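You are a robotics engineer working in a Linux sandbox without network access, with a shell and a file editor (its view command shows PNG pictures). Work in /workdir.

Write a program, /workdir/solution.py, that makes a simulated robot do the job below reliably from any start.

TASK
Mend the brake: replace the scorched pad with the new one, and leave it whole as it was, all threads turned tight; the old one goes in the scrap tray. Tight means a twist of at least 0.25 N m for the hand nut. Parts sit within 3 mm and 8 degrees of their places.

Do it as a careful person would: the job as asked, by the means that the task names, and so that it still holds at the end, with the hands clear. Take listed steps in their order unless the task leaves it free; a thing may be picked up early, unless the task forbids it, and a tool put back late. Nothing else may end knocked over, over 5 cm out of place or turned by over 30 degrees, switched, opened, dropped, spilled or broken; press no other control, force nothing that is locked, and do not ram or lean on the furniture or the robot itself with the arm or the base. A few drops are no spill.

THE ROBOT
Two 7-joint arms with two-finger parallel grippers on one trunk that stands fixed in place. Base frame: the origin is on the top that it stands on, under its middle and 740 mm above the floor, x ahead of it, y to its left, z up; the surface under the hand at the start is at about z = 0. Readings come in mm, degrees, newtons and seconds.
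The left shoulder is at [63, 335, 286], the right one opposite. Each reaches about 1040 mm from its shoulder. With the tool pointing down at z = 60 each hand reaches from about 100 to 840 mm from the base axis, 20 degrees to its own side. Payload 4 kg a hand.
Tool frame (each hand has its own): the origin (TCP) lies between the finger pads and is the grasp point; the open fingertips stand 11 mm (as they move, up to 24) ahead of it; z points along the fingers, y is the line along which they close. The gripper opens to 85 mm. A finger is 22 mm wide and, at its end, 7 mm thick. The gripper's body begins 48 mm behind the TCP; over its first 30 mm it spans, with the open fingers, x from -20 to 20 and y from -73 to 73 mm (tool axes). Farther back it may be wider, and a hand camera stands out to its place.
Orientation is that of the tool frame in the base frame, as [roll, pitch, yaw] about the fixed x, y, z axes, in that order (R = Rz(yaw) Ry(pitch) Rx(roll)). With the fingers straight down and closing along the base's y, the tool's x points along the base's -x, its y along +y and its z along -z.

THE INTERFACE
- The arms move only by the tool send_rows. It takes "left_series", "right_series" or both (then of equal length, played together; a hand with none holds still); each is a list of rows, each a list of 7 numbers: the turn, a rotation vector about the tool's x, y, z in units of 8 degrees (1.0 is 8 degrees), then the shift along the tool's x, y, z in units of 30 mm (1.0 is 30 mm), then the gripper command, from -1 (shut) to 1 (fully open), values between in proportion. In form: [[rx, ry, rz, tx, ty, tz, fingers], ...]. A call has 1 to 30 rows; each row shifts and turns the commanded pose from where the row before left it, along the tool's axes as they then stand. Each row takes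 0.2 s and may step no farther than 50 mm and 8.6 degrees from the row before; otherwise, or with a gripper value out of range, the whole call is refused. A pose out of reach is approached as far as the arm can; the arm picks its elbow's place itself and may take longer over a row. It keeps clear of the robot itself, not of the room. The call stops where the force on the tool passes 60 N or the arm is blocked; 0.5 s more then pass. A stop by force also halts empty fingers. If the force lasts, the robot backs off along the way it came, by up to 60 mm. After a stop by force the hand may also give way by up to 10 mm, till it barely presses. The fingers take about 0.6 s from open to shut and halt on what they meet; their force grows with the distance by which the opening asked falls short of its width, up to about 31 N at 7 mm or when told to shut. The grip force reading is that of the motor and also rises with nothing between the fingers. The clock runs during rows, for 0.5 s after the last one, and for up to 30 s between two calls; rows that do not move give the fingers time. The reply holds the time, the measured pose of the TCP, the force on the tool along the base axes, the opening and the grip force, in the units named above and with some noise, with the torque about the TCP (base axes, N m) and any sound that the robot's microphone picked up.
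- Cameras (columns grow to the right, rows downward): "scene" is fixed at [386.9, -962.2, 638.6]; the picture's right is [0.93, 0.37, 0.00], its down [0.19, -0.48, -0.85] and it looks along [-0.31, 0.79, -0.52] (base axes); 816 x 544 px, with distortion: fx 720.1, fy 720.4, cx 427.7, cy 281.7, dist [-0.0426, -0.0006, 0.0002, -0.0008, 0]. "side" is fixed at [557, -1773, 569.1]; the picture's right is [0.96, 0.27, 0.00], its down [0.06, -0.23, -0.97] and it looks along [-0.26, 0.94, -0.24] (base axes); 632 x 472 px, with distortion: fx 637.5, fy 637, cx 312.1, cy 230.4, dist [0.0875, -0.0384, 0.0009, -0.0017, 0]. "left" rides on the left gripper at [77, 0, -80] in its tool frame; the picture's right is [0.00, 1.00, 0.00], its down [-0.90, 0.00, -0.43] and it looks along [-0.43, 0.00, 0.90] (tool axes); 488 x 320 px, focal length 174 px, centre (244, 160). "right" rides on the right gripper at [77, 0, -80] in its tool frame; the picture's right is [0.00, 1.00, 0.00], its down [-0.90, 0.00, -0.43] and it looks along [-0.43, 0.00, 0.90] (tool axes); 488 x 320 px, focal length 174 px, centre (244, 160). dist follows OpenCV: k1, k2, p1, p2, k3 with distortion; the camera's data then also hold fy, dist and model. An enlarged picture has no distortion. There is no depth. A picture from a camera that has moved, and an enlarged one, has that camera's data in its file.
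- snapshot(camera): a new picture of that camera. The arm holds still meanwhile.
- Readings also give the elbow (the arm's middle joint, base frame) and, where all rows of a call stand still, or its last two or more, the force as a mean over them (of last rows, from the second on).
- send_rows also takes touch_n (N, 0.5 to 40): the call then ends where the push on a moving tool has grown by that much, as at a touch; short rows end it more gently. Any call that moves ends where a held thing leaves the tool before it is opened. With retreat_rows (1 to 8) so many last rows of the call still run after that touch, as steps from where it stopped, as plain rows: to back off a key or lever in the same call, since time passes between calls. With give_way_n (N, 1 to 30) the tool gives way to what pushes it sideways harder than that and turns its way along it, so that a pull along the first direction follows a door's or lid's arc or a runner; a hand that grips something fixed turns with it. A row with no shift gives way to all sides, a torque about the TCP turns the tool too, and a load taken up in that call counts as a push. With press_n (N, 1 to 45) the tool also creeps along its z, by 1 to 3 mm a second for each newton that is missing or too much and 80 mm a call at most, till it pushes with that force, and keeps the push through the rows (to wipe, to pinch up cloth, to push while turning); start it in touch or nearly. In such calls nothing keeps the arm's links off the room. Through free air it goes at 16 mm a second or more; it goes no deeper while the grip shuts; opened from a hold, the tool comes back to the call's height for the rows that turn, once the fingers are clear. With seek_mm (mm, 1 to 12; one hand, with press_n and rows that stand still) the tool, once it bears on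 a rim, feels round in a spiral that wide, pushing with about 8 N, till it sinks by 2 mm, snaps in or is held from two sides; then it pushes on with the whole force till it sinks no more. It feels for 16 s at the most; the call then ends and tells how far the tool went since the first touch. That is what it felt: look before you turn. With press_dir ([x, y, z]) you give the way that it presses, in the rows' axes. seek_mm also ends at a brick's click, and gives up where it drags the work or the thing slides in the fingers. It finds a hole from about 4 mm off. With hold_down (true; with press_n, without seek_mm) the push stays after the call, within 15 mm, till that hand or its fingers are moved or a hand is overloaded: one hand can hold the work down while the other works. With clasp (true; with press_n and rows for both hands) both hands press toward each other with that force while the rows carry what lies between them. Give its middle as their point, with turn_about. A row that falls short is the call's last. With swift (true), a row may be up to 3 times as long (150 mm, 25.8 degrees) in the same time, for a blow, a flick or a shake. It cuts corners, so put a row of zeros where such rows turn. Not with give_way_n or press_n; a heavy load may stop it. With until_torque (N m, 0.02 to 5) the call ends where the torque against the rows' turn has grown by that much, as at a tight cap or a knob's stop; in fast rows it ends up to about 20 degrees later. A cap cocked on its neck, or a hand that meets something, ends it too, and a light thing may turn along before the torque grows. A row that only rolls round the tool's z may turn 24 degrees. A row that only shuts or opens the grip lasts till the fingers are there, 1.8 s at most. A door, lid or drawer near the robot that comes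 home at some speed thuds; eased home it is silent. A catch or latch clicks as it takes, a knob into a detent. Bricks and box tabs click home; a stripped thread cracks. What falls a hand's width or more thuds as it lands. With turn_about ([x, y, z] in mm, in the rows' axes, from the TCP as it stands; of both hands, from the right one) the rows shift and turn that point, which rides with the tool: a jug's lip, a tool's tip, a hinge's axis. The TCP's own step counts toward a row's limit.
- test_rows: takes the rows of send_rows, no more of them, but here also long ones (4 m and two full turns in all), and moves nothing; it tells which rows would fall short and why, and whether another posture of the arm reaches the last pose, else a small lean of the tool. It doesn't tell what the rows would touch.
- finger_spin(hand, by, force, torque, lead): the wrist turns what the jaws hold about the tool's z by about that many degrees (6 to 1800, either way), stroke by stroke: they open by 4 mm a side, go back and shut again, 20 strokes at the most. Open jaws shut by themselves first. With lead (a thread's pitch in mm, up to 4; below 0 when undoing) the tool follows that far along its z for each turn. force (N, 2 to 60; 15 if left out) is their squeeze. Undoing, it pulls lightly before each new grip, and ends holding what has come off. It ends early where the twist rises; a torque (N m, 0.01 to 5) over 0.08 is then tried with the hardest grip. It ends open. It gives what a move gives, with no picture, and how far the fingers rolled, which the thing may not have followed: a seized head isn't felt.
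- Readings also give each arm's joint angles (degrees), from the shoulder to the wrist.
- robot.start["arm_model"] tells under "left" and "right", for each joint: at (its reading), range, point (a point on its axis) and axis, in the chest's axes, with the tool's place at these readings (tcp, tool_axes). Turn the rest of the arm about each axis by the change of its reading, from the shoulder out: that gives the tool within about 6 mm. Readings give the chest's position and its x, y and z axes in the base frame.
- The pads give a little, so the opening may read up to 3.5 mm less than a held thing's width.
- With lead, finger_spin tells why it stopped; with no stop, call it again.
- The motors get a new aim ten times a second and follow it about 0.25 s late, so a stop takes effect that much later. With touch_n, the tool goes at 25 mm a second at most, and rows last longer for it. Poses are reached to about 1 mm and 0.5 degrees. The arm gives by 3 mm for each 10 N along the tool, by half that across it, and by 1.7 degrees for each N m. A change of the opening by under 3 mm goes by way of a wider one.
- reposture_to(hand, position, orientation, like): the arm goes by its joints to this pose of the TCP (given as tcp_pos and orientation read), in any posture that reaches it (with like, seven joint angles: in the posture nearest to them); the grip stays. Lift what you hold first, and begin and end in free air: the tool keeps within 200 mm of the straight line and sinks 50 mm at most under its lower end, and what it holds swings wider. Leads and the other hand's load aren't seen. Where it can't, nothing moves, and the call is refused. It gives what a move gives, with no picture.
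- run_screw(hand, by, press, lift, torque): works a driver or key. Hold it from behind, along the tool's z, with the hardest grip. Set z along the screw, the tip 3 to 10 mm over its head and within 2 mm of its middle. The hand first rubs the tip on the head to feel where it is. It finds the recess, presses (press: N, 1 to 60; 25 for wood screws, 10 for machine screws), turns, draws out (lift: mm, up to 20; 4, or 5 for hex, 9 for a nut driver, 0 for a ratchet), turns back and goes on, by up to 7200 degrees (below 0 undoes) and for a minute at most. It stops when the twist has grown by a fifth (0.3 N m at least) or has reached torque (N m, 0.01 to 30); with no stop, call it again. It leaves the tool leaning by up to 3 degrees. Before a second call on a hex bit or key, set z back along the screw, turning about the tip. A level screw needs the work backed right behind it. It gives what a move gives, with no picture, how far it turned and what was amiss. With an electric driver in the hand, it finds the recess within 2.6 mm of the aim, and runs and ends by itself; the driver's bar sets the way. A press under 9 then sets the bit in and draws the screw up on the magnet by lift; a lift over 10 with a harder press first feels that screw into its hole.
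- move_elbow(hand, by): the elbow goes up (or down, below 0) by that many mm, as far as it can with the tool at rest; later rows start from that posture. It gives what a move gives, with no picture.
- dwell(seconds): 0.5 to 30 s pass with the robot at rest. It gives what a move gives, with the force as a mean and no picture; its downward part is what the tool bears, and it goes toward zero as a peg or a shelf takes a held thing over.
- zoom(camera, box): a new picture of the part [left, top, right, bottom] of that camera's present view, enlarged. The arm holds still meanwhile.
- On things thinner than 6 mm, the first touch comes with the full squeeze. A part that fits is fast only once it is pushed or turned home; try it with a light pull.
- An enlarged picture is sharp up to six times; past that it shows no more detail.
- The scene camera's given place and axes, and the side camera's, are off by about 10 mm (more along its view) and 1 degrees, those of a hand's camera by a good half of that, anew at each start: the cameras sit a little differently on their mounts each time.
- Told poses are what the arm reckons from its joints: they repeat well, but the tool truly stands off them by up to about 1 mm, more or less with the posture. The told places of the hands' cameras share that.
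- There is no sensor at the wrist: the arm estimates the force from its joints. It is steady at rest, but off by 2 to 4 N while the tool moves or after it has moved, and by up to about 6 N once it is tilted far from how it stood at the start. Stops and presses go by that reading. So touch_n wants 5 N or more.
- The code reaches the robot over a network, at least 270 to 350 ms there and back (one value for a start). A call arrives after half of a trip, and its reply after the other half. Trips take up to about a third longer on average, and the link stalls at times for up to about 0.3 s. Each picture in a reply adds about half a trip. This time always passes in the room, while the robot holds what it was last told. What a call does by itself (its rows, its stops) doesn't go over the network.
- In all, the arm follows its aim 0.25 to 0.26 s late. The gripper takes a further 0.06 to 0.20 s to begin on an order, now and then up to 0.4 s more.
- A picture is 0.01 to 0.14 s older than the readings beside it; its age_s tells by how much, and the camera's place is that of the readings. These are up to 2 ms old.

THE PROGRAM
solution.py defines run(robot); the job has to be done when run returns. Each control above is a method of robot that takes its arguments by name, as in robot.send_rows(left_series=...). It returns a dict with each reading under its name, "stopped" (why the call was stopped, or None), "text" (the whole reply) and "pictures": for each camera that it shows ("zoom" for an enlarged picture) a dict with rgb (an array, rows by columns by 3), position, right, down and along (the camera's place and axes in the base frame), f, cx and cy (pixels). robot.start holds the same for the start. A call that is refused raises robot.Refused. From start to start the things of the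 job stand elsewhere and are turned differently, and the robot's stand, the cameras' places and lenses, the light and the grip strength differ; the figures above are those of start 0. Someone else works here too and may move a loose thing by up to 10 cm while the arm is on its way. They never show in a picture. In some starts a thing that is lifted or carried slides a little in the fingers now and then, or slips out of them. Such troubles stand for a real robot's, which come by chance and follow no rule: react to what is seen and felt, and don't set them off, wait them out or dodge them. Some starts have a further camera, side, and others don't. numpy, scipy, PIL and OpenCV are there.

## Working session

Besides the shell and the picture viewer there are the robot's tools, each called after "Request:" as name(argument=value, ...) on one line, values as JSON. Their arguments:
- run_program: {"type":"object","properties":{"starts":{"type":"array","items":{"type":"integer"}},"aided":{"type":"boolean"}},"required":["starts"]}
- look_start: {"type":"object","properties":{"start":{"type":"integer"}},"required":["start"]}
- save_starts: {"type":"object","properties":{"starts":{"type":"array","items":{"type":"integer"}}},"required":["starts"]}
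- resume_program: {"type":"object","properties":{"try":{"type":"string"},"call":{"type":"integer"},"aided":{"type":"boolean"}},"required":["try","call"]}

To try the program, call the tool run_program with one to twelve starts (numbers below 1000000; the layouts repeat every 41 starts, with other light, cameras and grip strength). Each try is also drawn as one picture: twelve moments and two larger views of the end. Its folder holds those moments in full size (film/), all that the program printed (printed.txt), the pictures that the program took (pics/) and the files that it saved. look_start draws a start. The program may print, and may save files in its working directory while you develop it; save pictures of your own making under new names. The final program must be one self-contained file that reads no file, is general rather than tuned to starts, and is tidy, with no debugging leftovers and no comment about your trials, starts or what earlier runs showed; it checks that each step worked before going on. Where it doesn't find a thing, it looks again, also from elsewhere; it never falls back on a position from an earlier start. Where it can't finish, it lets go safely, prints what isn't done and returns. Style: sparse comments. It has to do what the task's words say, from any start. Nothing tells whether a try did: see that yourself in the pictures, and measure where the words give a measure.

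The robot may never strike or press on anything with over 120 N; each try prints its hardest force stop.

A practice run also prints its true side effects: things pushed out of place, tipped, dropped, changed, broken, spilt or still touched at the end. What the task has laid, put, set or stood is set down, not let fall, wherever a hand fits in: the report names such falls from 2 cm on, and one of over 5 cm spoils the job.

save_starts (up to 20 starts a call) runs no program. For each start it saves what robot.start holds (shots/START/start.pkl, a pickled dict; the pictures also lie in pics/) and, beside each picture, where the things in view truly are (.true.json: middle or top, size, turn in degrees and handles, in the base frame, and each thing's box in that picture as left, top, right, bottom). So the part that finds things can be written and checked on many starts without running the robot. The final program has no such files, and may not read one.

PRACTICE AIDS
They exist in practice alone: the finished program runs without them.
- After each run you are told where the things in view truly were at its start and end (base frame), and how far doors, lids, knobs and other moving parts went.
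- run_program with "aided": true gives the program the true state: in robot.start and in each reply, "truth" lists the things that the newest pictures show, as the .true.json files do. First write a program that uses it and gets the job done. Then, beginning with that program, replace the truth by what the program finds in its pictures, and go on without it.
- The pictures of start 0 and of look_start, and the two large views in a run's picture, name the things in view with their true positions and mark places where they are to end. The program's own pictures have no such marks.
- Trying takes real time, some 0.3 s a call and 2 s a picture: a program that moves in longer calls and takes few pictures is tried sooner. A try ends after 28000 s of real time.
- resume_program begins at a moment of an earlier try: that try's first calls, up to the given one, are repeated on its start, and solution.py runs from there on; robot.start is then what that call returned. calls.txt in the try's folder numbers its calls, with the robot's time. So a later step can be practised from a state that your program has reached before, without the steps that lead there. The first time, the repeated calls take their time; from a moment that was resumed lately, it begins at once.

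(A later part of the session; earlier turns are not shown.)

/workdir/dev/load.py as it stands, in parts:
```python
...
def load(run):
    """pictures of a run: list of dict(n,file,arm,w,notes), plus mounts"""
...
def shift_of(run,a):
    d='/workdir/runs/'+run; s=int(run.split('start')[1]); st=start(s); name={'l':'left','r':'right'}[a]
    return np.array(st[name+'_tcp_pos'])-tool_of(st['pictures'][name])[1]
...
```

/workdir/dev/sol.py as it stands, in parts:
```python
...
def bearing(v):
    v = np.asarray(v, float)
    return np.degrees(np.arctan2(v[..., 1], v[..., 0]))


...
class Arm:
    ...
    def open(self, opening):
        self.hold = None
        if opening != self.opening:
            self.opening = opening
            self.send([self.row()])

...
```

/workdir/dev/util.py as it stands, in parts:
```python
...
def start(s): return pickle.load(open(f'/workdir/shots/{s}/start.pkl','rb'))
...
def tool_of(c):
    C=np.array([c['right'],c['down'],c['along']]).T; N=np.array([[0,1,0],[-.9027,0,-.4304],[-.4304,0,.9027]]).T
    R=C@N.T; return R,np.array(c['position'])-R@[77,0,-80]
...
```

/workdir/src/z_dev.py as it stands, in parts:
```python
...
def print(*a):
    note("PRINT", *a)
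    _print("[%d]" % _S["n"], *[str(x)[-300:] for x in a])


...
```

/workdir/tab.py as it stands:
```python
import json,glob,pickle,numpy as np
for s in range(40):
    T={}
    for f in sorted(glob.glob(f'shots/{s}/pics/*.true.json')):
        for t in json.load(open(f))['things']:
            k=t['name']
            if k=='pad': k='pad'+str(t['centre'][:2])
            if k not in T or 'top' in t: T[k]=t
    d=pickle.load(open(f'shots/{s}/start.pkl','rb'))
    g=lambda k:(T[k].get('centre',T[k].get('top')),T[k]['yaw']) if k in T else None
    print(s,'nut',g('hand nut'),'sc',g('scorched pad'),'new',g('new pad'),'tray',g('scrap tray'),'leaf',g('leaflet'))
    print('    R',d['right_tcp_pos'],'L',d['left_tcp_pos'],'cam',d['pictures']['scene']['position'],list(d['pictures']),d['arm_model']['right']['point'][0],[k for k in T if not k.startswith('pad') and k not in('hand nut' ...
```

View /workdir/start0/pics/000_scene.png

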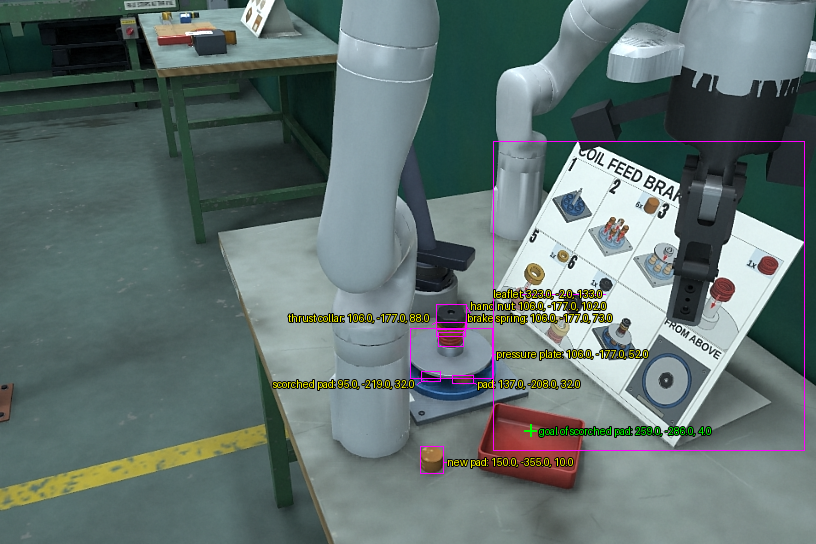

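```bash
cd /workdir && ls runs/013_start0 runs/002_start1/pics runs/005_start45/pics | head -80; ls pics; cat dev/dbg.py dev/mapv.py | head -80; du -sh runs shots; df -h /workdir | tail -1
```

```text
runs/002_start1/pics:
000_left.json
000_left.png
000_right.json
000_right.png
000_scene.json
000_scene.png
000_side.json
000_side.png

runs/005_start45/pics:
000_left.json
000_left.png
000_right.json
000_right.png
000_scene.json
000_scene.png
000_side.json
000_side.png

runs/013_start0:
calls.txt
film
film.png
log.txt
pics
printed.txt
rec.pkl
solution.py
cal.npy
m1.png
m2.png
t.png
from dry import *
import dry as D
oa=Arm.approach
def ap(s,goals,cost=0.0,rise=0.0,skip=(),opening=None):
    r=oa(s,goals,cost,rise,skip,opening)
    if r is None:
        rk=s.ranked(goals,cost,rise,skip,opening)
        print('  FAILED',s.name,'from',s.pose(),'clear here',s.clearance(s.pose()[None]),'goals',len(goals),'ranked',len(rk),rk[:3], 'hold',s.hold and s.hold.part.name, 'best spare',s.spare(goals,rise,skip,opening).max(), 'other',s.other.pose())
        print(''.join(traceback.format_stack()[-4:-1]).count('\n'),[f.name for f in traceback.extract_stack()[-5:-1]])
    return r
Arm.approach=ap
for n in eval(sys.argv[1]): D.dry(n)
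from dry import *
import dry as D
def mp(job,part,lean=0.0):
    room=job.room; arm=job.main
    im=np.full((560,560,3),255,np.uint8); P=lambda p:(int(280-p[1]/2.5),int(340-p[0]/2.5))
    g=np.pad(grid(np.arange(-500,800,10.),span(690,10)),((0,0),(0,1)))
    ins=room.inside(g)>0; gap=np.min([room.gap(g+5*UP),to_mast(g+5*UP)]+[to_shoulder(g,s) for s in room.shoulders],0)
    for p,i,a in zip(g,ins,gap): cv2.circle(im,P(p),2,(60,60,60) if a<0 else (225,225,225) if i else (255,255,255),-1)
    spots,cost=room.free_spots(part)
    sp=np.concatenate([arm.spare(grasps(part,s,HEADINGS[::2],[lean]),HOVER,[part],part.width+18).reshape(len(s),-1).max(1) for s in np.array_split(spots,len(spots)//60+1)])
    for p,s,d in zip(spots,sp,arm.detour(spots)): cv2.circle(im,P(p),2,(0,0,255) if s<5 else (255,0,255) if d else (0,200,0),-1)
    return im
ims=[]
for n in eval(sys.argv[1]):
    T=truth(n); f=Fake(n); sol.note=lambda *a:None
    job=Job(f); f.job=job; room=job.room
    for arm in job.arms:
        _,y,_,hd,_=arm.pose(); arm.send(arm.rows_to(np.array([250,np.clip(y,-500,500),380,hd,0])))
    near=T['hand nut'][:2]; job.main=max(job.arms,key=lambda a:norm(a.shoulder[:2]-near)); job.main.other.stand_aside([near])
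    room.brake=T['hand nut'].copy(); room.tray=T['scrap tray']; room.leaflet=T.get('leaflet',np.array([near[0]-260,near[1],90.])); room.surveyed=True; room.loose[NEW_PAD]=at(T['new pad'])
    ims.append(mp(job,PLATE))
tile(ims,3,'/tmp/t.png',0.8)
440M	runs
266M	shots
/dev/vda        252G  2.1G   80G   3% /
```

```bash
cd /workdir && python tab.py | tail -22 | grep -v '^  '; dev/L 013_start1 0 120 150 | head -110
```

```text
29 nut ([212.0, -283.0, 102.0], -45.0) sc ([201.0, -325.0, 32.0], -45.0) new ([238.0, -445.0, 10.0], 158.0) tray ([467.0, -453.0, 4.0], -45.0) leaf ([399.0, -85.0, 133.0], -25.0)
30 nut ([177.0, -247.0, 102.0], -45.0) sc ([165.0, -290.0, 32.0], -45.0) new ([290.0, -324.0, 10.0], -16.0) tray ([431.0, -417.0, 4.0], -45.0) leaf ([353.0, -55.0, 133.0], -52.0)
31 nut ([212.0, -283.0, 102.0], -45.0) sc ([201.0, -325.0, 32.0], -45.0) new ([349.0, -559.0, 10.0], -152.0) tray ([380.0, -376.0, 4.0], -100.0) leaf ([396.0, -25.0, 133.0], -51.0)
32 nut ([141.0, -212.0, 102.0], -45.0) sc ([130.0, -255.0, 32.0], -45.0) new ([262.0, -450.0, 10.0], 23.0) tray ([316.0, -330.0, 4.0], -159.0) leaf ([383.0, 27.0, 133.0], -52.0)
33 nut ([212.0, -283.0, 102.0], -45.0) sc ([201.0, -325.0, 32.0], -45.0) new ([364.0, -576.0, 10.0], 57.0) tray ([371.0, -374.0, 4.0], 53.0) leaf ([492.0, -154.0, 133.0], -51.0)
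34 nut ([212.0, -283.0, 102.0], -45.0) sc ([201.0, -325.0, 32.0], -45.0) new ([243.0, -441.0, 10.0], 118.0) tray ([392.0, -442.0, 4.0], 102.0) leaf ([402.0, -94.0, 133.0], -55.0)
35 nut ([212.0, 283.0, 102.0], -135.0) sc ([170.0, 294.0, 32.0], -135.0) new ([61.0, 243.0, 10.0], -63.0) tray ([78.0, 122.0, 4.0], -147.0) leaf ([458.0, 211.0, 133.0], -122.0)
36 nut ([212.0, -283.0, 102.0], -45.0) sc ([201.0, -325.0, 32.0], -45.0) new ([427.0, -533.0, 10.0], -164.0) tray ([375.0, -349.0, 4.0], 48.0) leaf ([437.0, -77.0, 133.0], -42.0)
37 nut ([212.0, -283.0, 102.0], -45.0) sc ([201.0, -325.0, 32.0], -45.0) new ([197.0, -452.0, 10.0], -92.0) tray ([372.0, -393.0, 4.0], 129.0) leaf ([406.0, -69.0, 133.0], -56.0)
38 nut ([212.0, -283.0, 102.0], -45.0) sc ([201.0, -325.0, 32.0], -45.0) new ([450.0, -406.0, 10.0], -30.0) tray ([373.0, -489.0, 4.0], -117.0) leaf ([507.0, -120.0, 133.0], -53.0)
39 nut ([50.0, -150.0, 102.0], 90.0) sc ([88.0, -128.0, 32.0], 90.0) new ([155.0, -29.0, 10.0], -119.0) tray ([155.0, 98.0, 4.0], -39.0) leaf None
[0 0] STEP find the things
[1 2] send l 6 [250.0, -8.6, 379.7] [-179.9 0.1 180. ] F [0.5, -1.1, 0.1] w 85.20 
[2 2] mount left [-3.9 3.1 6.4 -0.2 -0.2 -0.2] [-3.6 2.7 6.5 -0.5 -0.3 -0.1] 0.86
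[3 5] send r 4 [249.8, -499.8, 379.9] [-180. 0.2 -180. ] F [0.4, -1.1, 0.0] w 85.20 
[4 5] mount right [ 1.7 4.5 -6.5 0.8 0.1 -0.5] [ 0.8 4.5 -6.5 0.8 0.4 -0.6] 0.84
[10 15] send r 20 [-180.6, -745.8, 305.1] [-180. 0.1 102. ] F [-0.1, 1.0, 2.3] w 85.20 
[11 17] move r 0 {'by': 300} [-180.0, -745.6, 305.1] [-180. 0.1 102.1] F [-0.5, 0.2, 0.8] w 85.20 ['right hand out of reach, approached as far as the 
[13 21] send l 14 [209.9, -282.1, 306.8] [-180. 0. 168.7] F [-0.1, 0.9, 1.2] w 85.20 
[16 26] send l 16 [210.2, -281.8, 304.9] [179.8 0. -76.2] F [1.6, 0.4, -0.8] w 85.20 
[19 30] send l 15 [210.1, -281.7, 304.2] [-179.9 0. 38.9] F [0.6, -0.4, 0.7] w 85.20 
[22 30] brake [ 210. -282.] [ 210.3 -283.4 44.8] 0.94
[22 30] tray [ 342. -366.] [ 340.2 -364.4 52. ] 0.97
[24 41] send l 4 [264.4, -251.6, 299.2] [-179.8 0. 60. ] F [1.3, 0.7, -0.7] w 85.20 
[25 41] standing new pad [ 443.3 -552.1 2. ] 0.90 1.00 1.00
[25 41] STEP take off the hand nut
[27 48] send l 26 [210.2, -284.2, 164.6] [-179.9 0. -110.9] F [1.4, -0.1, 0.6] w 57.20 
[28 48] standing hand nut [ 212.5 -282.1 6.1] 0.73 1.00 1.00
[29 48] centre [ 210.3 -283.4 -45.2] [ 212.5 -282.1 93. ] [ 212.7 -282.1 -45.4] 0.86
[30 50] send l 1 [212.4, -281.4, 145.7] [ 180. 0. -110.8] F [1.3, 0.2, 0.5] w 57.20 
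[31 52] send l 8 {'touch_n': 8.0} [212.2, -282.1, 118.1] [-180. 0.1 -110.9] F [-0.2, 2.1, 0.7] w 57.20 
[32 54] send l 3 [212.1, -282.1, 117.9] [-179.9 0. -110.9] F [-0.3, 1.7, 0.5] w 55.20 
[33 59] send l 14 [211.6, -283.8, 118.8] [179.9 0.1 69.6] F [-1.5, -7.3, -11.1] w 42.00 
[34 63] send l 11 [212.6, -282.3, 118.2] [-179.9 0.2 -110.9] F [0.1, 1.0, -0.2] w 55.60 
[35 68] send l 14 [211.5, -283.9, 119.7] [179.8 0.4 69.4] F [0.7, -3.4, -10.4] w 42.00 
[36 72] send l 11 [213.1, -281.7, 119.7] [-179.8 -0.1 -111.2] F [0.5, 1.4, 1.0] w 55.60 
[37 77] send l 14 [211.6, -284.0, 120.1] [179.9 0.4 69.6] F [1.5, -7.4, -11.1] w 42.00 
[38 81] send l 11 [213.0, -281.9, 120.0] [-179.8 0.1 -111.1] F [2.9, 0.1, -0.9] w 55.60 
[39 86] send l 14 [211.4, -283.9, 121.2] [179.9 0.4 69.5] F [0.2, -4.2, -11.3] w 41.60 
[40 90] send l 11 [213.3, -281.7, 120.8] [-180. 0.2 -111. ] F [1.3, 1.8, 0.0] w 55.60 
[41 94] send l 14 [211.5, -283.8, 122.8] [179.8 0.3 69.4] F [-0.7, -3.9, -9.2] w 41.60 
[42 99] send l 11 [213.3, -281.5, 123.0] [-179.8 0.1 -111.2] F [0.2, 0.1, 1.7] w 55.60 
[43 103] send l 14 [211.6, -283.8, 123.2] [180. 0.4 69.3] F [0.0, -3.9, -10.2] w 41.60 
[44 107] send l 11 [213.0, -281.5, 123.3] [-179.9 -0.1 -111. ] F [0.7, 2.2, -0.4] w 55.60 
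[45 112] send l 14 [211.3, -284.1, 123.8] [179.9 0.4 69.5] F [2.1, -5.7, -11.3] w 41.60 
[46 116] send l 11 [212.3, -282.4, 124.4] [ 179.9 0.3 -110.8] F [2.4, 0.8, -1.3] w 55.60 
[47 121] send l 14 [211.5, -284.0, 125.4] [179.7 0.4 69.5] F [0.3, -6.5, -9.8] w 41.60 
[48 125] send l 11 [213.2, -282.3, 124.8] [-179.9 -0.1 -110.8] F [1.9, 0.6, -1.1] w 55.60 
[49 130] send l 14 [211.4, -284.0, 125.7] [179.9 0.2 69.5] F [0.5, -4.4, -10.0] w 41.60 
[50 134] send l 11 [212.8, -281.7, 125.7] [-179.9 0. -111.1] F [0.9, 0.7, -0.9] w 55.60 
[51 139] send l 14 [211.4, -284.1, 127.2] [179.9 0.1 69.5] F [0.2, -2.9, -10.5] w 41.60 
[52 143] send l 11 [212.7, -281.9, 126.8] [-179.8 0.1 -111. ] F [0.7, 0.9, 0.2] w 55.60 
[53 148] send l 14 [211.5, -284.0, 127.7] [-179.9 0.3 69.4] F [-0.1, -3.6, -11.0] w 41.20 
[54 152] send l 11 [212.9, -281.8, 128.6] [-179.7 0. -111. ] F [-0.8, 0.5, -1.1] w 55.20 
[55 157] send l 14 [212.4, -281.8, 134.8] [179.9 0.1 69.1] F [2.7, 0.6, -0.2] w 41.20 
[56 157] rec gripped hand nut w 41.2 under [ 212.4 -281.8 109.6] truth ([213.0, -281.0, 117.0], [108.0, 126.0], 1)
[57 158] send l 1 [212.4, -281.7, 143.9] [179.9 0.1 69.1] F [1.7, -1.0, -1.9] w 41.20 
[58 162] move l 0 {'by': 300} [212.7, -282.1, 144.4] [-180. 0. 69.2] F [0.6, 1.1, 0.7] w 41.20 ['left hand out of reach, approached as far as the arm 
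[60 165] send l 11 [-27.8, -222.2, 63.9] [180. -0.2 45.3] F [2.3, 1.2, 1.0] w 41.20 
[61 165] rec before set down hand nut w 41.2 under [ -27.7 -222.1 38.7] truth ([-27.0, -222.0, 46.0], [37.0, 56.0], 1)
[62 169] send l 12 {'touch_n': 7} [-27.6, -222.8, 26.9] [180. -0.2 45.3] F [1.1, 2.0, 0.6] w 41.20 ["stopped in row 12 (left hand): touch
[63 170] send l 1 [-27.6, -222.8, 26.9] [180. -0.2 45.3] F [0.9, 1.3, -0.2] w 60.00 
[64 171] send l 1 [-28.0, -222.6, 63.4] [180. -0.1 45.3] F [1.5, 1.2, 0.6] w 60.00 
[65 171] standing hand nut [ -27.4 -222.5 42.9] 0.79 1.00 1.00
[65 171] STEP take off the thrust collar
[67 175] send l 11 [213.2, -281.4, 141.7] [-179.9 -0.2 60.1] F [0.6, -0.5, -0.8] w 55.20 
[68 176] send l 1 [211.9, -282.2, 121.3] [-179.9 -0.1 60. ] F [1.5, -0.5, 0.8] w 55.20 
[69 178] send l 4 {'touch_n': 8.0} [212.0, -281.9, 107.1] [-179.9 -0.2 60. ] F [3.0, 0.1, -0.1] w 55.20 
[70 179] send l 1 [212.1, -281.8, 107.3] [-179.9 -0.2 60. ] F [3.2, 0.6, -0.4] w 38.40 
[71 179] rec gripped thrust collar w 38.4 under [ 212. -281.8 83. ] truth ([212.0, -283.0, 88.0], [83.0, 93.0], 0)
[72 181] send l 3 [212.6, -281.8, 143.5] [180. -0.1 60.1] F [1.8, -0.8, -0.7] w 38.40 
[74 188] send l 25 [372.1, -251.1, 62.2] [ 179.8 -0.2 -104.5] F [2.1, 1.0, -1.0] w 38.00 
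[75 188] rec before set down thrust collar w 38.0 under [ 372. -251. 37.9] truth ([373.0, -250.0, 42.0], [37.0, 48.0], 0)
[76 192] send l 12 {'touch_n': 7} [372.4, -251.8, 24.3] [ 179.9 -0.2 -104.5] F [1.9, 0.3, 0.8] w 38.00 ["stopped in row 12 (left hand): touch
[77 193] send l 1 [372.4, -251.8, 24.2] [ 179.9 -0.2 -104.5] F [1.4, -0.1, 0.4] w 56.40 
[78 194] send l 1 [372.1, -251.5, 62.3] [ 179.9 -0.2 -104.5] F [0.9, 0.3, -1.0] w 56.40 
[79 194] standing thrust collar [ 372.7 -249.6 0. ] 0.61 1.00 1.00
[79 194] STEP take off the brake spring
[81 197] send l 8 [212.8, -282.1, 143.4] [-179.7 0.2 -104.8] F [1.6, -0.4, -0.9] w 49.60 
[82 198] send l 1 [212.5, -281.9, 112.0] [-179.9 0.2 -104.8] F [0.7, 0.8, -1.7] w 49.20 
[83 200] send l 6 {'touch_n': 8.0} [212.7, -281.8, 89.1] [ 180. 0.2 -104.8] F [0.7, -0.2, -0.3] w 49.20 
[84 202] send l 1 [212.6, -281.9, 89.5] [ 180. 0.2 -104.8] F [-0.1, -0.3, 0.3] w 34.80 
[85 202] rec gripped brake spring w 34.8 under [ 212.5 -282.1 63. ] truth ([213.0, -283.0, 73.0], [63.0, 83.0], 0)
[86 204] send l 4 [212.3, -282.1, 145.8] [-179.9 0.2 -104.8] F [2.2, -1.2, -1.6] w 34.80 
[88 211] send l 23 [-28.5, -143.0, 64.2] [ 179.9 0.2 -149.6] F [0.7, 0.9, -1.3] w 34.80 
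[89 211] rec before set down brake spring w 34.8 under [ -28.7 -143.1 37.7] truth ([-29.0, -144.0, 48.0], [38.0, 58.0], 0)
[90 215] send l 12 {'touch_n': 7} [-27.9, -142.6, 26.4] [ 179.9 0.2 -149.6] F [-0.3, 0.8, 0.0] w 34.80 ["stopped in row 12 (left hand): touch
[91 216] send l 1 [-27.9, -142.7, 26.3] [ 179.9 0.2 -149.6] F [0.2, 0.5, -0.7] w 51.60 
[92 217] send l 1 [-28.1, -142.2, 64.5] [ 180. 0.1 -149.6] F [1.3, 0.4, -1.0] w 51.60 
[93 217] standing brake spring [ -28. -142.6 0. ] 0.70 1.00 1.00
[93 217] STEP take off the pressure plate
[95 222] send l 15 [212.3, -282.3, 142.0] [-180. 0. -104.8] F [1.3, 0.0, -2.2] w 52.80 
[96 223] send l 2 [212.7, -282.3, 96.9] [-180. -0.1 -104.8] F [0.6, 0.4, -0.2] w 52.80 
[97 225] send l 7 {'touch_n': 8.0} [212.2, -282.3, 71.5] [-180. -0.1 -104.8] F [1.9, -0.5, -1.2] w 52.80 
[98 227] send l 1 [212.5, -282.0, 72.3] [ 179.9 -0.1 -104.9] F [0.2, -1.0, 0.5] w 37.60 
[99 227] rec gripped pressure plate w 37.6 under [ 212.4 -282.1 42. ] truth ([213.0, -283.0, 53.0], [42.0, 63.0], 0)
[100 230] send l 6 [212.8, -282.2, 149.2] [ 179.9 -0.1 -104.9] F [2.4, -1.4, -6.4] w 37.60 
[102 235] send l 15 [81.9, -152.9, 68.7] [ 180. -0.2 -104.9] F [-0.6, 0.6, -5.4] w 37.60 
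[103 235] rec before set down pressure plate w 37.6 under [ 81.9 -153. 38.4] truth ([82.0, -153.0, 48.0], [37.0, 58.0], 0)
[104 239] send l 12 {'touch_n': 7} [81.8, -153.1, 30.4] [ 180. -0.1 -104.9] F [1.8, 0.4, -6.2] w 37.60 ["stopped in row 12 (left hand): touch
[105 240] send l 1 [81.7, -153.2, 30.6] [ 179.9 -0.1 -104.9] F [2.2, -0.4, -1.5] w 54.40 
[106 242] send l 1 [82.5, -152.4, 67.9] [ 180. -0.1 -104.9] F [2.0, 1.4, 0.6] w 54.40 
[107 242] standing pressure plate [ 82.2 -152.7 -0.1] 0.78 1.00 1.00
[107 242] STEP put the scorched pad in the tray
[109 246] send l 12 [212.6, -257.0, 165.0] [179.9 -0.3 -89.7] F [-1.1, 1.2, -0.3] w 54.40 
[110 246] open brake [ 212. -282.2 14.6] 0.83
[110 246] pads [1. 1. 1. 1. 0. 1.] [1. 1. 1. 1. 1. 1.]
[112 248] send l 4 [200.7, -325.1, 88.6] [-179.9 0.2 -105.3] F [2.4, -0.5, 0.1] w 38.40 
[113 248] standing scorched pad [ 200.7 -324.1 0. ] 0.72 1.00 1.00
[113 248] old pad [ 200.8 -324.5 22. ] [ 200.7 -324.1 22. ]
[114 250] send l 1 [201.0, -324.0, 76.0] [-180. 0.2 -105.2] F [0.1, 0.3, -0.5] w 38.40 
[115 252] send l 6 {'touch_n': 8.0} [200.7, -324.1, 55.5] [-180. 0.2 -105.2] F [0.3, 0.4, 0.6] w 38.40 
[116 253] send l 1 [200.8, -324.2, 56.6] [-180. 0.2 -105.2] F [0.7, 1.4, -0.2] w 27.60 
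[117 253] rec gripped scorched pad w 27.6 under [ 200.8 -324.2 22. ] truth ([201.0, -325.0, 32.0], [22.0, 42.0], 0)
[118 255] send l 3 [201.0, -323.7, 87.9] [-180. 0.2 -105.3] F [1.2, 1.2, -1.7] w 27.60 
[120 257] send l 6 [329.9, -351.2, 114.4] [179.8 -8. -74.9] F [0.4, 1.6, 0.1] w 27.60 
```

```bash
cd /workdir && grep -H "MOVED\|DROP" runs/01[23]*/log.txt | sed 's/runs.//; s/.log.txt//' | cut -c1-170; echo; grep "STEP\|rec \|PRINT\|MOVED" runs/013_start11/log.txt | cut -c1-150 | head -24; echo; grep -h "test:" runs/013_*/log.txt | sed 's/^\[[0-9 ]*\] *//' | sed 's/[0-9]\+/N/g' | sort | uniq -c | sort -rn | head; grep -h "test:" runs/013_start28/log.txt | head -5
```

```text
013_start11:[85 196] MOVED hand nut [128.0, -97.0, 9.0] [78.0, -121.0, 9.0] -16.00 -15.00 last seen 84
013_start12:[151 295] MOVED pressure plate [210.0, 330.0, 11.0] [220.0, 387.0, 11.0] -104.00 -108.00 last seen 150
013_start5:[93 218] DROP brake spring from [ 213.3 -281.2  118.8] truth ([212.0, -283.0, 73.0], [63.0, 83.0], 0, -41.0)

[0 0] STEP find the things
[25 41] STEP take off the hand nut
[60 162] rec gripped hand nut w 41.6 under [ 177.2 -246.8  109.5] truth ([177.0, -246.0, 116.0], [107.0, 125.0], 0)
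[65 168] rec before set down hand nut w 41.6 under [127.7 -96.6  39.4] truth ([128.0, -97.0, 47.0], [38.0, 56.0], 0)
[69 174] STEP take off the thrust collar
[75 182] rec gripped thrust collar w 39.5 under [ 177.1 -246.6   83. ] truth ([177.0, -247.0, 88.0], [83.0, 93.0], 0)
[79 186] rec before set down thrust collar w 39.5 under [197.5 -76.6  38.2] truth ([197.0, -77.0, 43.0], [38.0, 48.0], 0)
[83 192] STEP take off the brake spring
[85 196] MOVED hand nut [128.0, -97.0, 9.0] [78.0, -121.0, 9.0] -16.00 -15.00 last seen 84
[89 201] rec gripped brake spring w 34.0 under [ 177.  -246.5   63. ] truth ([177.0, -247.0, 73.0], [63.0, 83.0], 0)
[96 207] rec before set down brake spring w 34.0 under [147.4 -15.9  37.5] truth ([148.0, -17.0, 47.0], [37.0, 57.0], 0)
[100 213] STEP take off the pressure plate
[106 221] rec gripped pressure plate w 38.0 under [ 176.8 -246.8   42. ] truth ([177.0, -247.0, 53.0], [42.0, 63.0], 0)
[110 227] rec before set down pressure plate w 37.6 under [  17.5 -146.3   37.3] truth ([17.0, -147.0, 46.0], [35.0, 56.0], 0)
[112 231] PRINT something is in the way of the pressure plate (attempt 1 of 4)
[115 232] rec before set down pressure plate w 37.6 under [  17.6 -146.3   38.9] truth ([18.0, -148.0, 47.0], [19.0, 74.0], 13)
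[117 236] PRINT something is in the way of the pressure plate (attempt 2 of 4)
[120 238] rec before set down pressure plate w 37.6 under [  16.9 -146.3   37.8] truth ([18.0, -148.0, 46.0], [18.0, 73.0], 13)
[122 242] PRINT something is in the way of the pressure plate (attempt 3 of 4)
[125 243] rec before set down pressure plate w 37.6 under [  17.2 -146.5   37.9] truth ([18.0, -148.0, 46.0], [18.0, 73.0], 13)
[127 247] PRINT something is in the way of the pressure plate (attempt 4 of 4)
[127 247] PRINT Not done: take off the pressure plate, and what follows it (something is in the way of the pressure plate).

      4 test: right hand would fall short: row N, N, N, N, N (row N: the arm would meet the robot's body; short by N.N mm and N.N degrees; another posture of the arm reaches the
      4 test: right hand would fall short: row N, N, N, N (row N: the arm would meet the robot's body; short by N.N mm and N.N degrees; another posture of the arm reaches the las
      4 test: right hand would fall short: row N, N, N (row N: the arm would meet the robot's body; short by N.N mm and N.N degrees; another posture of the arm reaches the last po
      2 test: right hand would fall short: row N, N, N, N, N (row N: the arm would meet the other arm; short by N.N mm and N.N degrees; another posture of the arm reaches the last pos
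      2 test: left hand would fall short: row N, N, N, N, N, N, N (row N: the arm would meet the other arm; short by N.N mm and N.N degrees; another posture of the arm reaches the la
      2 test: left hand would fall short: row N, N, N, N, N, N (row N: the arm would meet the other arm; short by N.N mm and N.N degrees; another posture of the arm reaches the
      1 test: right hand would fall short: row N, N, N, N, N (row N: the arm would meet the other arm; short by N.N mm and N.N degrees; another posture of the arm reaches the last po
      1 test: right hand would fall short: row N, N (row N: the arm would meet the other arm; short by N.N mm and N.N degrees; another posture of the arm reaches the last pose)
      1 test: left hand would fall short: row N, N, N, N, N, N, N, N (row N: the arm would meet the other arm; short by N.N mm and N.N degrees; another posture of the arm rea
      1 test: left hand would fall short: row N, N, N, N, N, N, N (row N: the arm would meet the other arm; short by N.N mm and N.N degrees; another posture of the arm reaches
[136 278]    test: right hand would fall short: row 15, 16, 17, 18, 19 (row 15: the arm would meet the robot's body; short by 18.0 mm and 2.0 degrees; another posture of the arm reaches the
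[137 278]    test: right hand would fall short: row 14, 15, 16, 17 (row 14: the arm would meet the robot's body; short by 16.0 mm and 1.0 degrees; another posture of the arm reaches the las
[138 278]    test: right hand would fall short: row 10, 11, 12 (row 10: the arm would meet the robot's body; short by 34.0 mm and 6.0 degrees; another posture of the arm reaches the last po
[139 278]    test: right hand would fall short: row 15, 16, 17, 18, 19 (row 15: the arm would meet the robot's body; short by 18.0 mm and 2.0 degrees; another posture of the arm reaches the
[140 278]    test: right hand would fall short: row 14, 15, 16, 17 (row 14: the arm would meet the robot's body; short by 16.0 mm and 1.0 degrees; another posture of the arm reaches the las
```

```bash
cd /workdir && grep -h -i -A3 "would fall short" runs/*/printed.txt | head -20; cat dev/explib.py | head -60; python - <<'E'
import json
d=json.load(open('/workdir/shots/0/pics/000_scene.true.json'))
for t in d['things']: print(t)
E
```

```text
{'stopped': None, 'text': "right hand would fall short: row 3 (row 3: the arm would meet the robot's body; short by 171.0 mm and 0.0 degrees; another posture of the arm reaches the last pose)", 'right hand would fall short': "row 3 (row 3: the arm would meet the robot's body; short by 171.0 mm and 0.0 degrees; another posture of the arm reaches the last pose)", 'truth': [{'name': 'new pad', 'centre': [368.0, -346.0, 10.0], 'size': [28.0, 28.0, 20.0], 'yaw': 86.0, 'tilt': 0, 'foot_top_z': [0.0, 20.0]}, {'name': 'pad', 'centre': [243.0, -314.0, 32.0], 'size': [28.0, 28.0, 20.0], 'yaw': -45.0, 'tilt': 0, 'foot_top_z': [22.0, 42.0]}, {'name': 'pad', 'centre': [255.0, -272.0, 32.0], 'size': [28.0, 28.0, 20.0], 'yaw': -45.0, 'tilt': 0, 'foot_top_z': [22.0, 42.0]}, {'name': 'pressure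 plate', 'centre': [212.0, -283.0, 52.0], 'size': [120.0, 120.0, 21.0], 'yaw': -45.0, 'tilt': 0, 'foot_top_z': [42.0, 63.0]}, {'name': 'brake spring', 'centre': [212.0, -283.0, 73.0], 'size': [35.0, 33.0, 20.0], 'yaw': -45.0, 'tilt': 0, 'foot_top_z': [63.0, 83.0]}, {'name': 'thrust collar', 'centre': [212.0, -283.0, 88.0], 'size': [40.0, 38.0, 10.0], 'yaw': -45.0, 'tilt': 0, 'foot_top_z': [83.0, 93.0]}, {'name': 'hand nut', 'centre': [212.0, -283.0, 102.0], 'size': [42.0, 41.0, 18.0], 'yaw': -45.0, 'tilt': 0, 'foot_top_z': [93.0, 111.0]}, {'name': 'scorched pad', 'centre': [201.0, -325.0, 32.0], 'size': [28.0, 28.0, 20.0], 'yaw': -45.0, 'tilt': 0, 'foot_top_z': [22.0, 42.0]}, {'name': 'scrap tray', 'top': [467.0, -453.0, 4.0], 'size': [108.0, 88.0], 'yaw': -45.0}, {'name': 'leaflet', 'centre': [381.0, -88.0, 133.0], 'size': [420.0, 193.0, 265.0], 'yaw': -29.0, 'tilt': 0, 'foot_top_z': [0.0, 265.0]}, {'name': 'scrap tray', 'centre': [467.0, -453.0, 15.0], 'size': [120.0, 100.0, 30.0], 'yaw': -45.0, 'tilt': 0, 'foot_top_z': [0.0, 30.0]}], 'pictures': {}}
taken ['right'] ['stopped', 'text', 'taken', 'truth', 'pictures']
4.00 times; it has an f, cx and cy of its own
{'position': array([ 271.4, -521.8,  484.4]), 'right': array([ 1.7e-03,  1.0e+00, -1.0e-04]), 'down': array([ 0.9022, -0.0015,  0.4312]), 'along': array([ 4.312e-01, -8.000e-04, -9.022e-01]), 'f': 693.9, 'cx': 180.0, 'cy': 640.0, 'age_s': 0.107, 'rgb': (320, 488, 3)}
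--
[90 217]    test: right hand would fall short: row 17, 18, 19, 20, 21 (row 17: the arm would meet the other arm; short by 11.0 mm and 0.0 degrees; another posture of the arm reaches the la
[91 217]    test: right hand would fall short: row 14, 15, 16, 17, 18, 19, 20 (row 14: the arm would meet the other arm; short by 14.0 mm and 4.0 degrees; another posture of the arm reache
[92 217]    test: right hand would fall short: row 19, 20, 21, 22, 23 (row 19: the arm would meet the other arm; short by 5.0 mm and 0.0 degrees; another posture of the arm reaches the las
[94 225]    send r 23  [30.1, 187.0, 64.5] [-180.     0.   164.8] F [-1.1, 1.0, -0.2] Tz 0.13 w 34.90 q3 -26.20 
[95 225] rec before set down brake spring w 34.9 under [ 30.  187.   37.7] truth ([31.0, 187.0, 49.0], [38.0, 59.0], 0)
[96 229]    send r 12 {'touch_n': 7} [29.9, 188.0, 26.7] [-180.     0.   164.8] F [-0.7, 1.1, 0.4] Tz 0.09 w 34.90 q3 -24.60 ["stopped in row 12 (right hand): the force on the tool changed by as much as was asked; the commanded pose now lies on the row's line, as far along as "]
import numpy as np, time, pickle
from scipy.spatial.transform import Rotation as Rot
np.set_printoptions(precision=2,suppress=True,linewidth=200)
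def proj(c,p):
    d=np.array(p,float)-c['position']; z=d@c['along']
    return c['cx']+c['f']*(d@c['right'])/z, c['cy']+c['f']*(d@c['down'])/z, c['f']/z
def down(psi,tilt=0):
    a=np.radians(psi); x=np.array([np.cos(a),np.sin(a),0]); z=np.array([0,0,-1.])
    return np.c_[x,np.cross(z,x),z]@Rot.from_euler('y',tilt,degrees=True).as_matrix()
class X:
    def __init__(s,robot):
        s.r=robot; s.last=robot.start; s.g={'left':1,'right':1}; s.truth={}
        s.note(robot.start)
    def note(s,r):
        for t in r.get('truth',[]):
            if 'centre' in t: s.truth[t['name']]=t
        if 'left_tcp_pos' in r: s.last=r
        return r
    def pose(s,h):
        return np.array(s.last[h+'_tcp_pos']),Rot.from_euler('xyz',s.last[h+'_orientation'],degrees=True).as_matrix()
    def show(s,h,tag=''):
        r=s.last
        extra=[l for l in r['text'].split('\n') if not l.startswith(('left_','right_','chest','clock')) and 'joints allow' not in l]
        print(tag,'t',r['clock'],r[h+'_tcp_pos'],r[h+'_orientation'],'F',r[h+'_contact_force'],'T',r[h+'_torque'],'w',r[h+'_gripper_width'],r[h+'_gripper_force'],'q',r[h+'_joint angles'],r['stopped'],extra)
    def rows(s,h,p,R,step=40,turn=None,g=None):
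        p0,R0=s.pose(h); p=np.array(p,float)
        if R is None: R=R0
        rv=Rot.from_matrix(R0.T@R).as_rotvec()
        if turn is not None and rv[2]*turn<0: rv=rv/np.linalg.norm(rv)*(np.linalg.norm(rv)-2*np.pi)
        n=int(max(1,np.ceil(np.linalg.norm(p-p0)/step),np.ceil(np.degrees(np.linalg.norm(rv))/8)))
        rows=[];Rc=R0
        for i in range(n):
            rows.append([*(np.degrees(rv)/n/8),*(Rc.T@(p-p0)/n/30),s.g[h] if g is None else g])
            Rc=Rc@Rot.from_rotvec(rv/n).as_matrix()
        return [[float(v) for v in r] for r in rows]
    def move(s,h,p,R=None,step=40,turn=None,tag='move',**kw):
        rows=s.rows(h,p,R,step,turn)
        for i in range(0,len(rows),30):
            s.note(s.r.send_rows(**{h+'_series':rows[i:i+30]},**kw))
            if s.last['stopped']: break
        s.show(h,tag+str(np.round(p,1)))
    def grip(s,h,w):
        s.g[h]=w/42.5-1
        s.note(s.r.send_rows(**{h+'_series':[[0,0,0,0,0,0,s.g[h]]]})); s.show(h,'grip%g'%w)
    def zoomat(s,cam,p,rad,c=None):
        if c is None: c=s.note(s.r.snapshot(camera=cam))['pictures'][cam]
        u,v,sc=proj(c,p); H,W=c['rgb'].shape[:2]; hh=rad*sc; hw=hh*W/H
        box=[int(max(0,u-hw)),int(max(0,v-hh)),int(min(W,u+hw)),int(min(H,v+hh))]
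        return s.note(s.r.zoom(camera=cam,box=box))['pictures']['zoom']
{'name': 'new pad', 'centre': [150.0, -355.0, 10.0], 'size': [28.0, 28.0, 20.0], 'yaw': 147.0, 'tilt': 0, 'foot_top_z': [0.0, 20.0], 'box': [420, 446, 443, 473]}
{'name': 'pad', 'centre': [137.0, -208.0, 32.0], 'size': [28.0, 28.0, 20.0], 'yaw': -45.0, 'tilt': 0, 'foot_top_z': [22.0, 42.0], 'box': [452, 375, 473, 383]}
{'name': 'pressure plate', 'centre': [106.0, -177.0, 52.0], 'size': [120.0, 120.0, 21.0], 'yaw': -45.0, 'tilt': 0, 'foot_top_z': [42.0, 63.0], 'box': [410, 328, 492, 378]}
{'name': 'brake spring', 'centre': [106.0, -177.0, 73.0], 'size': [35.0, 33.0, 20.0], 'yaw': -45.0, 'tilt': 0, 'foot_top_z': [63.0, 83.0], 'box': [438, 332, 463, 346]}
{'name': 'thrust collar', 'centre': [106.0, -177.0, 88.0], 'size': [40.0, 38.0, 10.0], 'yaw': -45.0, 'tilt': 0, 'foot_top_z': [83.0, 93.0], 'box': [436, 322, 465, 336]}
{'name': 'hand nut', 'centre': [106.0, -177.0, 102.0], 'size': [42.0, 41.0, 18.0], 'yaw': -45.0, 'tilt': 0, 'foot_top_z': [93.0, 111.0], 'box': [436, 304, 466, 329]}
{'name': 'scorched pad', 'centre': [95.0, -219.0, 32.0], 'size': [28.0, 28.0, 20.0], 'yaw': -45.0, 'tilt': 0, 'foot_top_z': [22.0, 42.0], 'box': [421, 371, 440, 381]}
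{'name': 'scrap tray', 'top': [259.0, -286.0, 4.0], 'size': [108.0, 88.0], 'yaw': -175.0}
{'name': 'leaflet', 'centre': [323.0, -2.0, 133.0], 'size': [420.0, 193.0, 265.0], 'yaw': -39.0, 'tilt': 0, 'foot_top_z': [0.0, 265.0], 'box': [493, 141, 804, 450]}
```

```bash
cd /workdir && cp -r src dev/src_old && cd dev && python - <<'E'
from util import *
import sys
for s in (0,1,2,3,7,20,45,59):
    st=start(s)
    for h in ('left','right'):
        c=st['pictures'][h]; R,p=tool_of(c); R0=Rotation.from_euler('xyz',st[h+'_orientation'],degrees=True).as_matrix()
        print(s,h,(np.array(st[h+'_tcp_pos'])-p).round(2).tolist(),Rotation.from_matrix(R0.T@R).as_rotvec(degrees=True).round(2).tolist(),c['f'],c['cx'],c['cy'],c['rgb'].shape,list(c)[6:])
print(sys.version)
E
```

```text
0 left [0.89, -0.01, -0.09] [0.01, -0.0, -0.02] 173.5 244.0 160.0 (320, 488, 3) ['cy', 'age_s', 'rgb']
0 right [0.82, -0.07, -1.48] [0.01, 0.02, -0.08] 173.5 244.0 160.0 (320, 488, 3) ['cy', 'age_s', 'rgb']
1 left [0.05, -0.45, -0.24] [0.07, -0.03, 0.08] 173.5 244.0 160.0 (320, 488, 3) ['cy', 'age_s', 'rgb']
1 right [-0.43, -0.58, -1.01] [0.08, -0.01, 0.08] 173.5 244.0 160.0 (320, 488, 3) ['cy', 'age_s', 'rgb']
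2 left [0.32, -0.34, 0.13] [0.01, 0.02, 0.04] 173.5 244.0 160.0 (320, 488, 3) ['cy', 'age_s', 'rgb']
2 right [0.04, -0.49, -0.85] [0.07, -0.01, 0.01] 173.5 244.0 160.0 (320, 488, 3) ['cy', 'age_s', 'rgb']
3 left [-0.92, 0.41, 0.09] [0.02, -0.01, 0.06] 173.5 244.0 160.0 (320, 488, 3) ['cy', 'age_s', 'rgb']
3 right [-0.65, -0.13, -1.15] [-0.01, 0.04, 0.06] 173.5 244.0 160.0 (320, 488, 3) ['cy', 'age_s', 'rgb']
7 left [-0.31, -0.92, 0.0] [-0.15, 0.12, -0.11] 173.5 244.0 160.0 (320, 488, 3) ['cy', 'age_s', 'rgb']
7 right [-0.55, -0.95, -0.93] [-0.08, 0.04, -0.05] 173.5 244.0 160.0 (320, 488, 3) ['cy', 'age_s', 'rgb']
20 left [-0.78, -0.23, -0.17] [0.05, -0.03, -0.0] 173.5 244.0 160.0 (320, 488, 3) ['cy', 'age_s', 'rgb']
20 right [-0.63, -0.42, -0.91] [0.03, -0.09, 0.03] 173.5 244.0 160.0 (320, 488, 3) ['cy', 'age_s', 'rgb']
45 left [0.19, 1.02, -0.39] [-0.05, 0.0, -0.03] 173.5 244.0 160.0 (320, 488, 3) ['cy', 'age_s', 'rgb']
45 right [0.01, 1.13, -1.16] [-0.0, 0.04, -0.0] 173.5 244.0 160.0 (320, 488, 3) ['cy', 'age_s', 'rgb']
59 left [0.76, 0.74, -0.03] [0.09, 0.07, 0.11] 173.5 244.0 160.0 (320, 488, 3) ['cy', 'age_s', 'rgb']
59 right [0.39, 0.68, -1.1] [0.04, -0.0, 0.09] 173.5 244.0 160.0 (320, 488, 3) ['cy', 'age_s', 'rgb']
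3.13.15 (main, Aug  5 2026, 12:25:43) [GCC 15.3.0]
```

```bash
cd /workdir/dev && python - <<'E'
from load import *
for run in ('013_start8','013_start12','013_start1','013_start3'):
    d='/workdir/runs/'+run
    ev=[(int(l[1:].split()[0]),l) for l in open(d+'/log.txt') if l.startswith('[')]
    out={'l':[],'r':[]}
    for e in load(run):
        if e['arm'] is None: continue
        P=None
        for k,l in ev:
            if k>e['n']: break
            m=re.search(r'(send|fing|move) ([lr]) \d+ (\{.*?\})? ?\[([^\]]*)\]',l)
            if m and m[2]==e['arm']: P=np.array([float(x) for x in m[4].split(',')])
        R,p=tool_of(json.load(open(e['file']+'.json')))
        out[e['arm']].append(np.r_[P-p,bearing(R[:,0])])
    for a in 'lr':
        o=np.array(out[a]); print(run,a,'start',shift_of(run,a),'n',len(o),'mean',o[:,:3].mean(0),'sd',o[:,:3].std(0))
E
```

```text
013_start8 l start [-1.  -0.6  0. ] n 2 mean [-1.  -0.8 -0.2] sd [0.3 0.1 0.1]
013_start8 r start [-0.6 -0.3 -1.3] n 55 mean [-0.7 -0.4 -1.3] sd [0.3 0.3 0.4]
013_start12 l start [ 0.6 -0.4  0.2] n 2 mean [ 0.2 -0.5  0. ] sd [0. 0. 0.]
013_start12 r start [ 0.4 -0.4 -1. ] n 32 mean [ 0.5 -0.3 -0.9] sd [0.3 0.4 0.5]
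013_start1 l start [ 0.  -0.5 -0.2] n 46 mean [-0.1 -0.7  0. ] sd [0.3 0.3 0.6]
013_start1 r start [-0.4 -0.6 -1. ] n 6 mean [-0.5 -0.5 -1. ] sd [0.2 0.2 0.3]
013_start3 l start [-0.9  0.4  0.1] n 46 mean [-0.7  0.  -0.1] sd [0.2 0.2 0.3]
013_start3 r start [-0.7 -0.1 -1.1] n 2 mean [-0.5  0.5 -1.1] sd [0.1 0.1 0. ]
```

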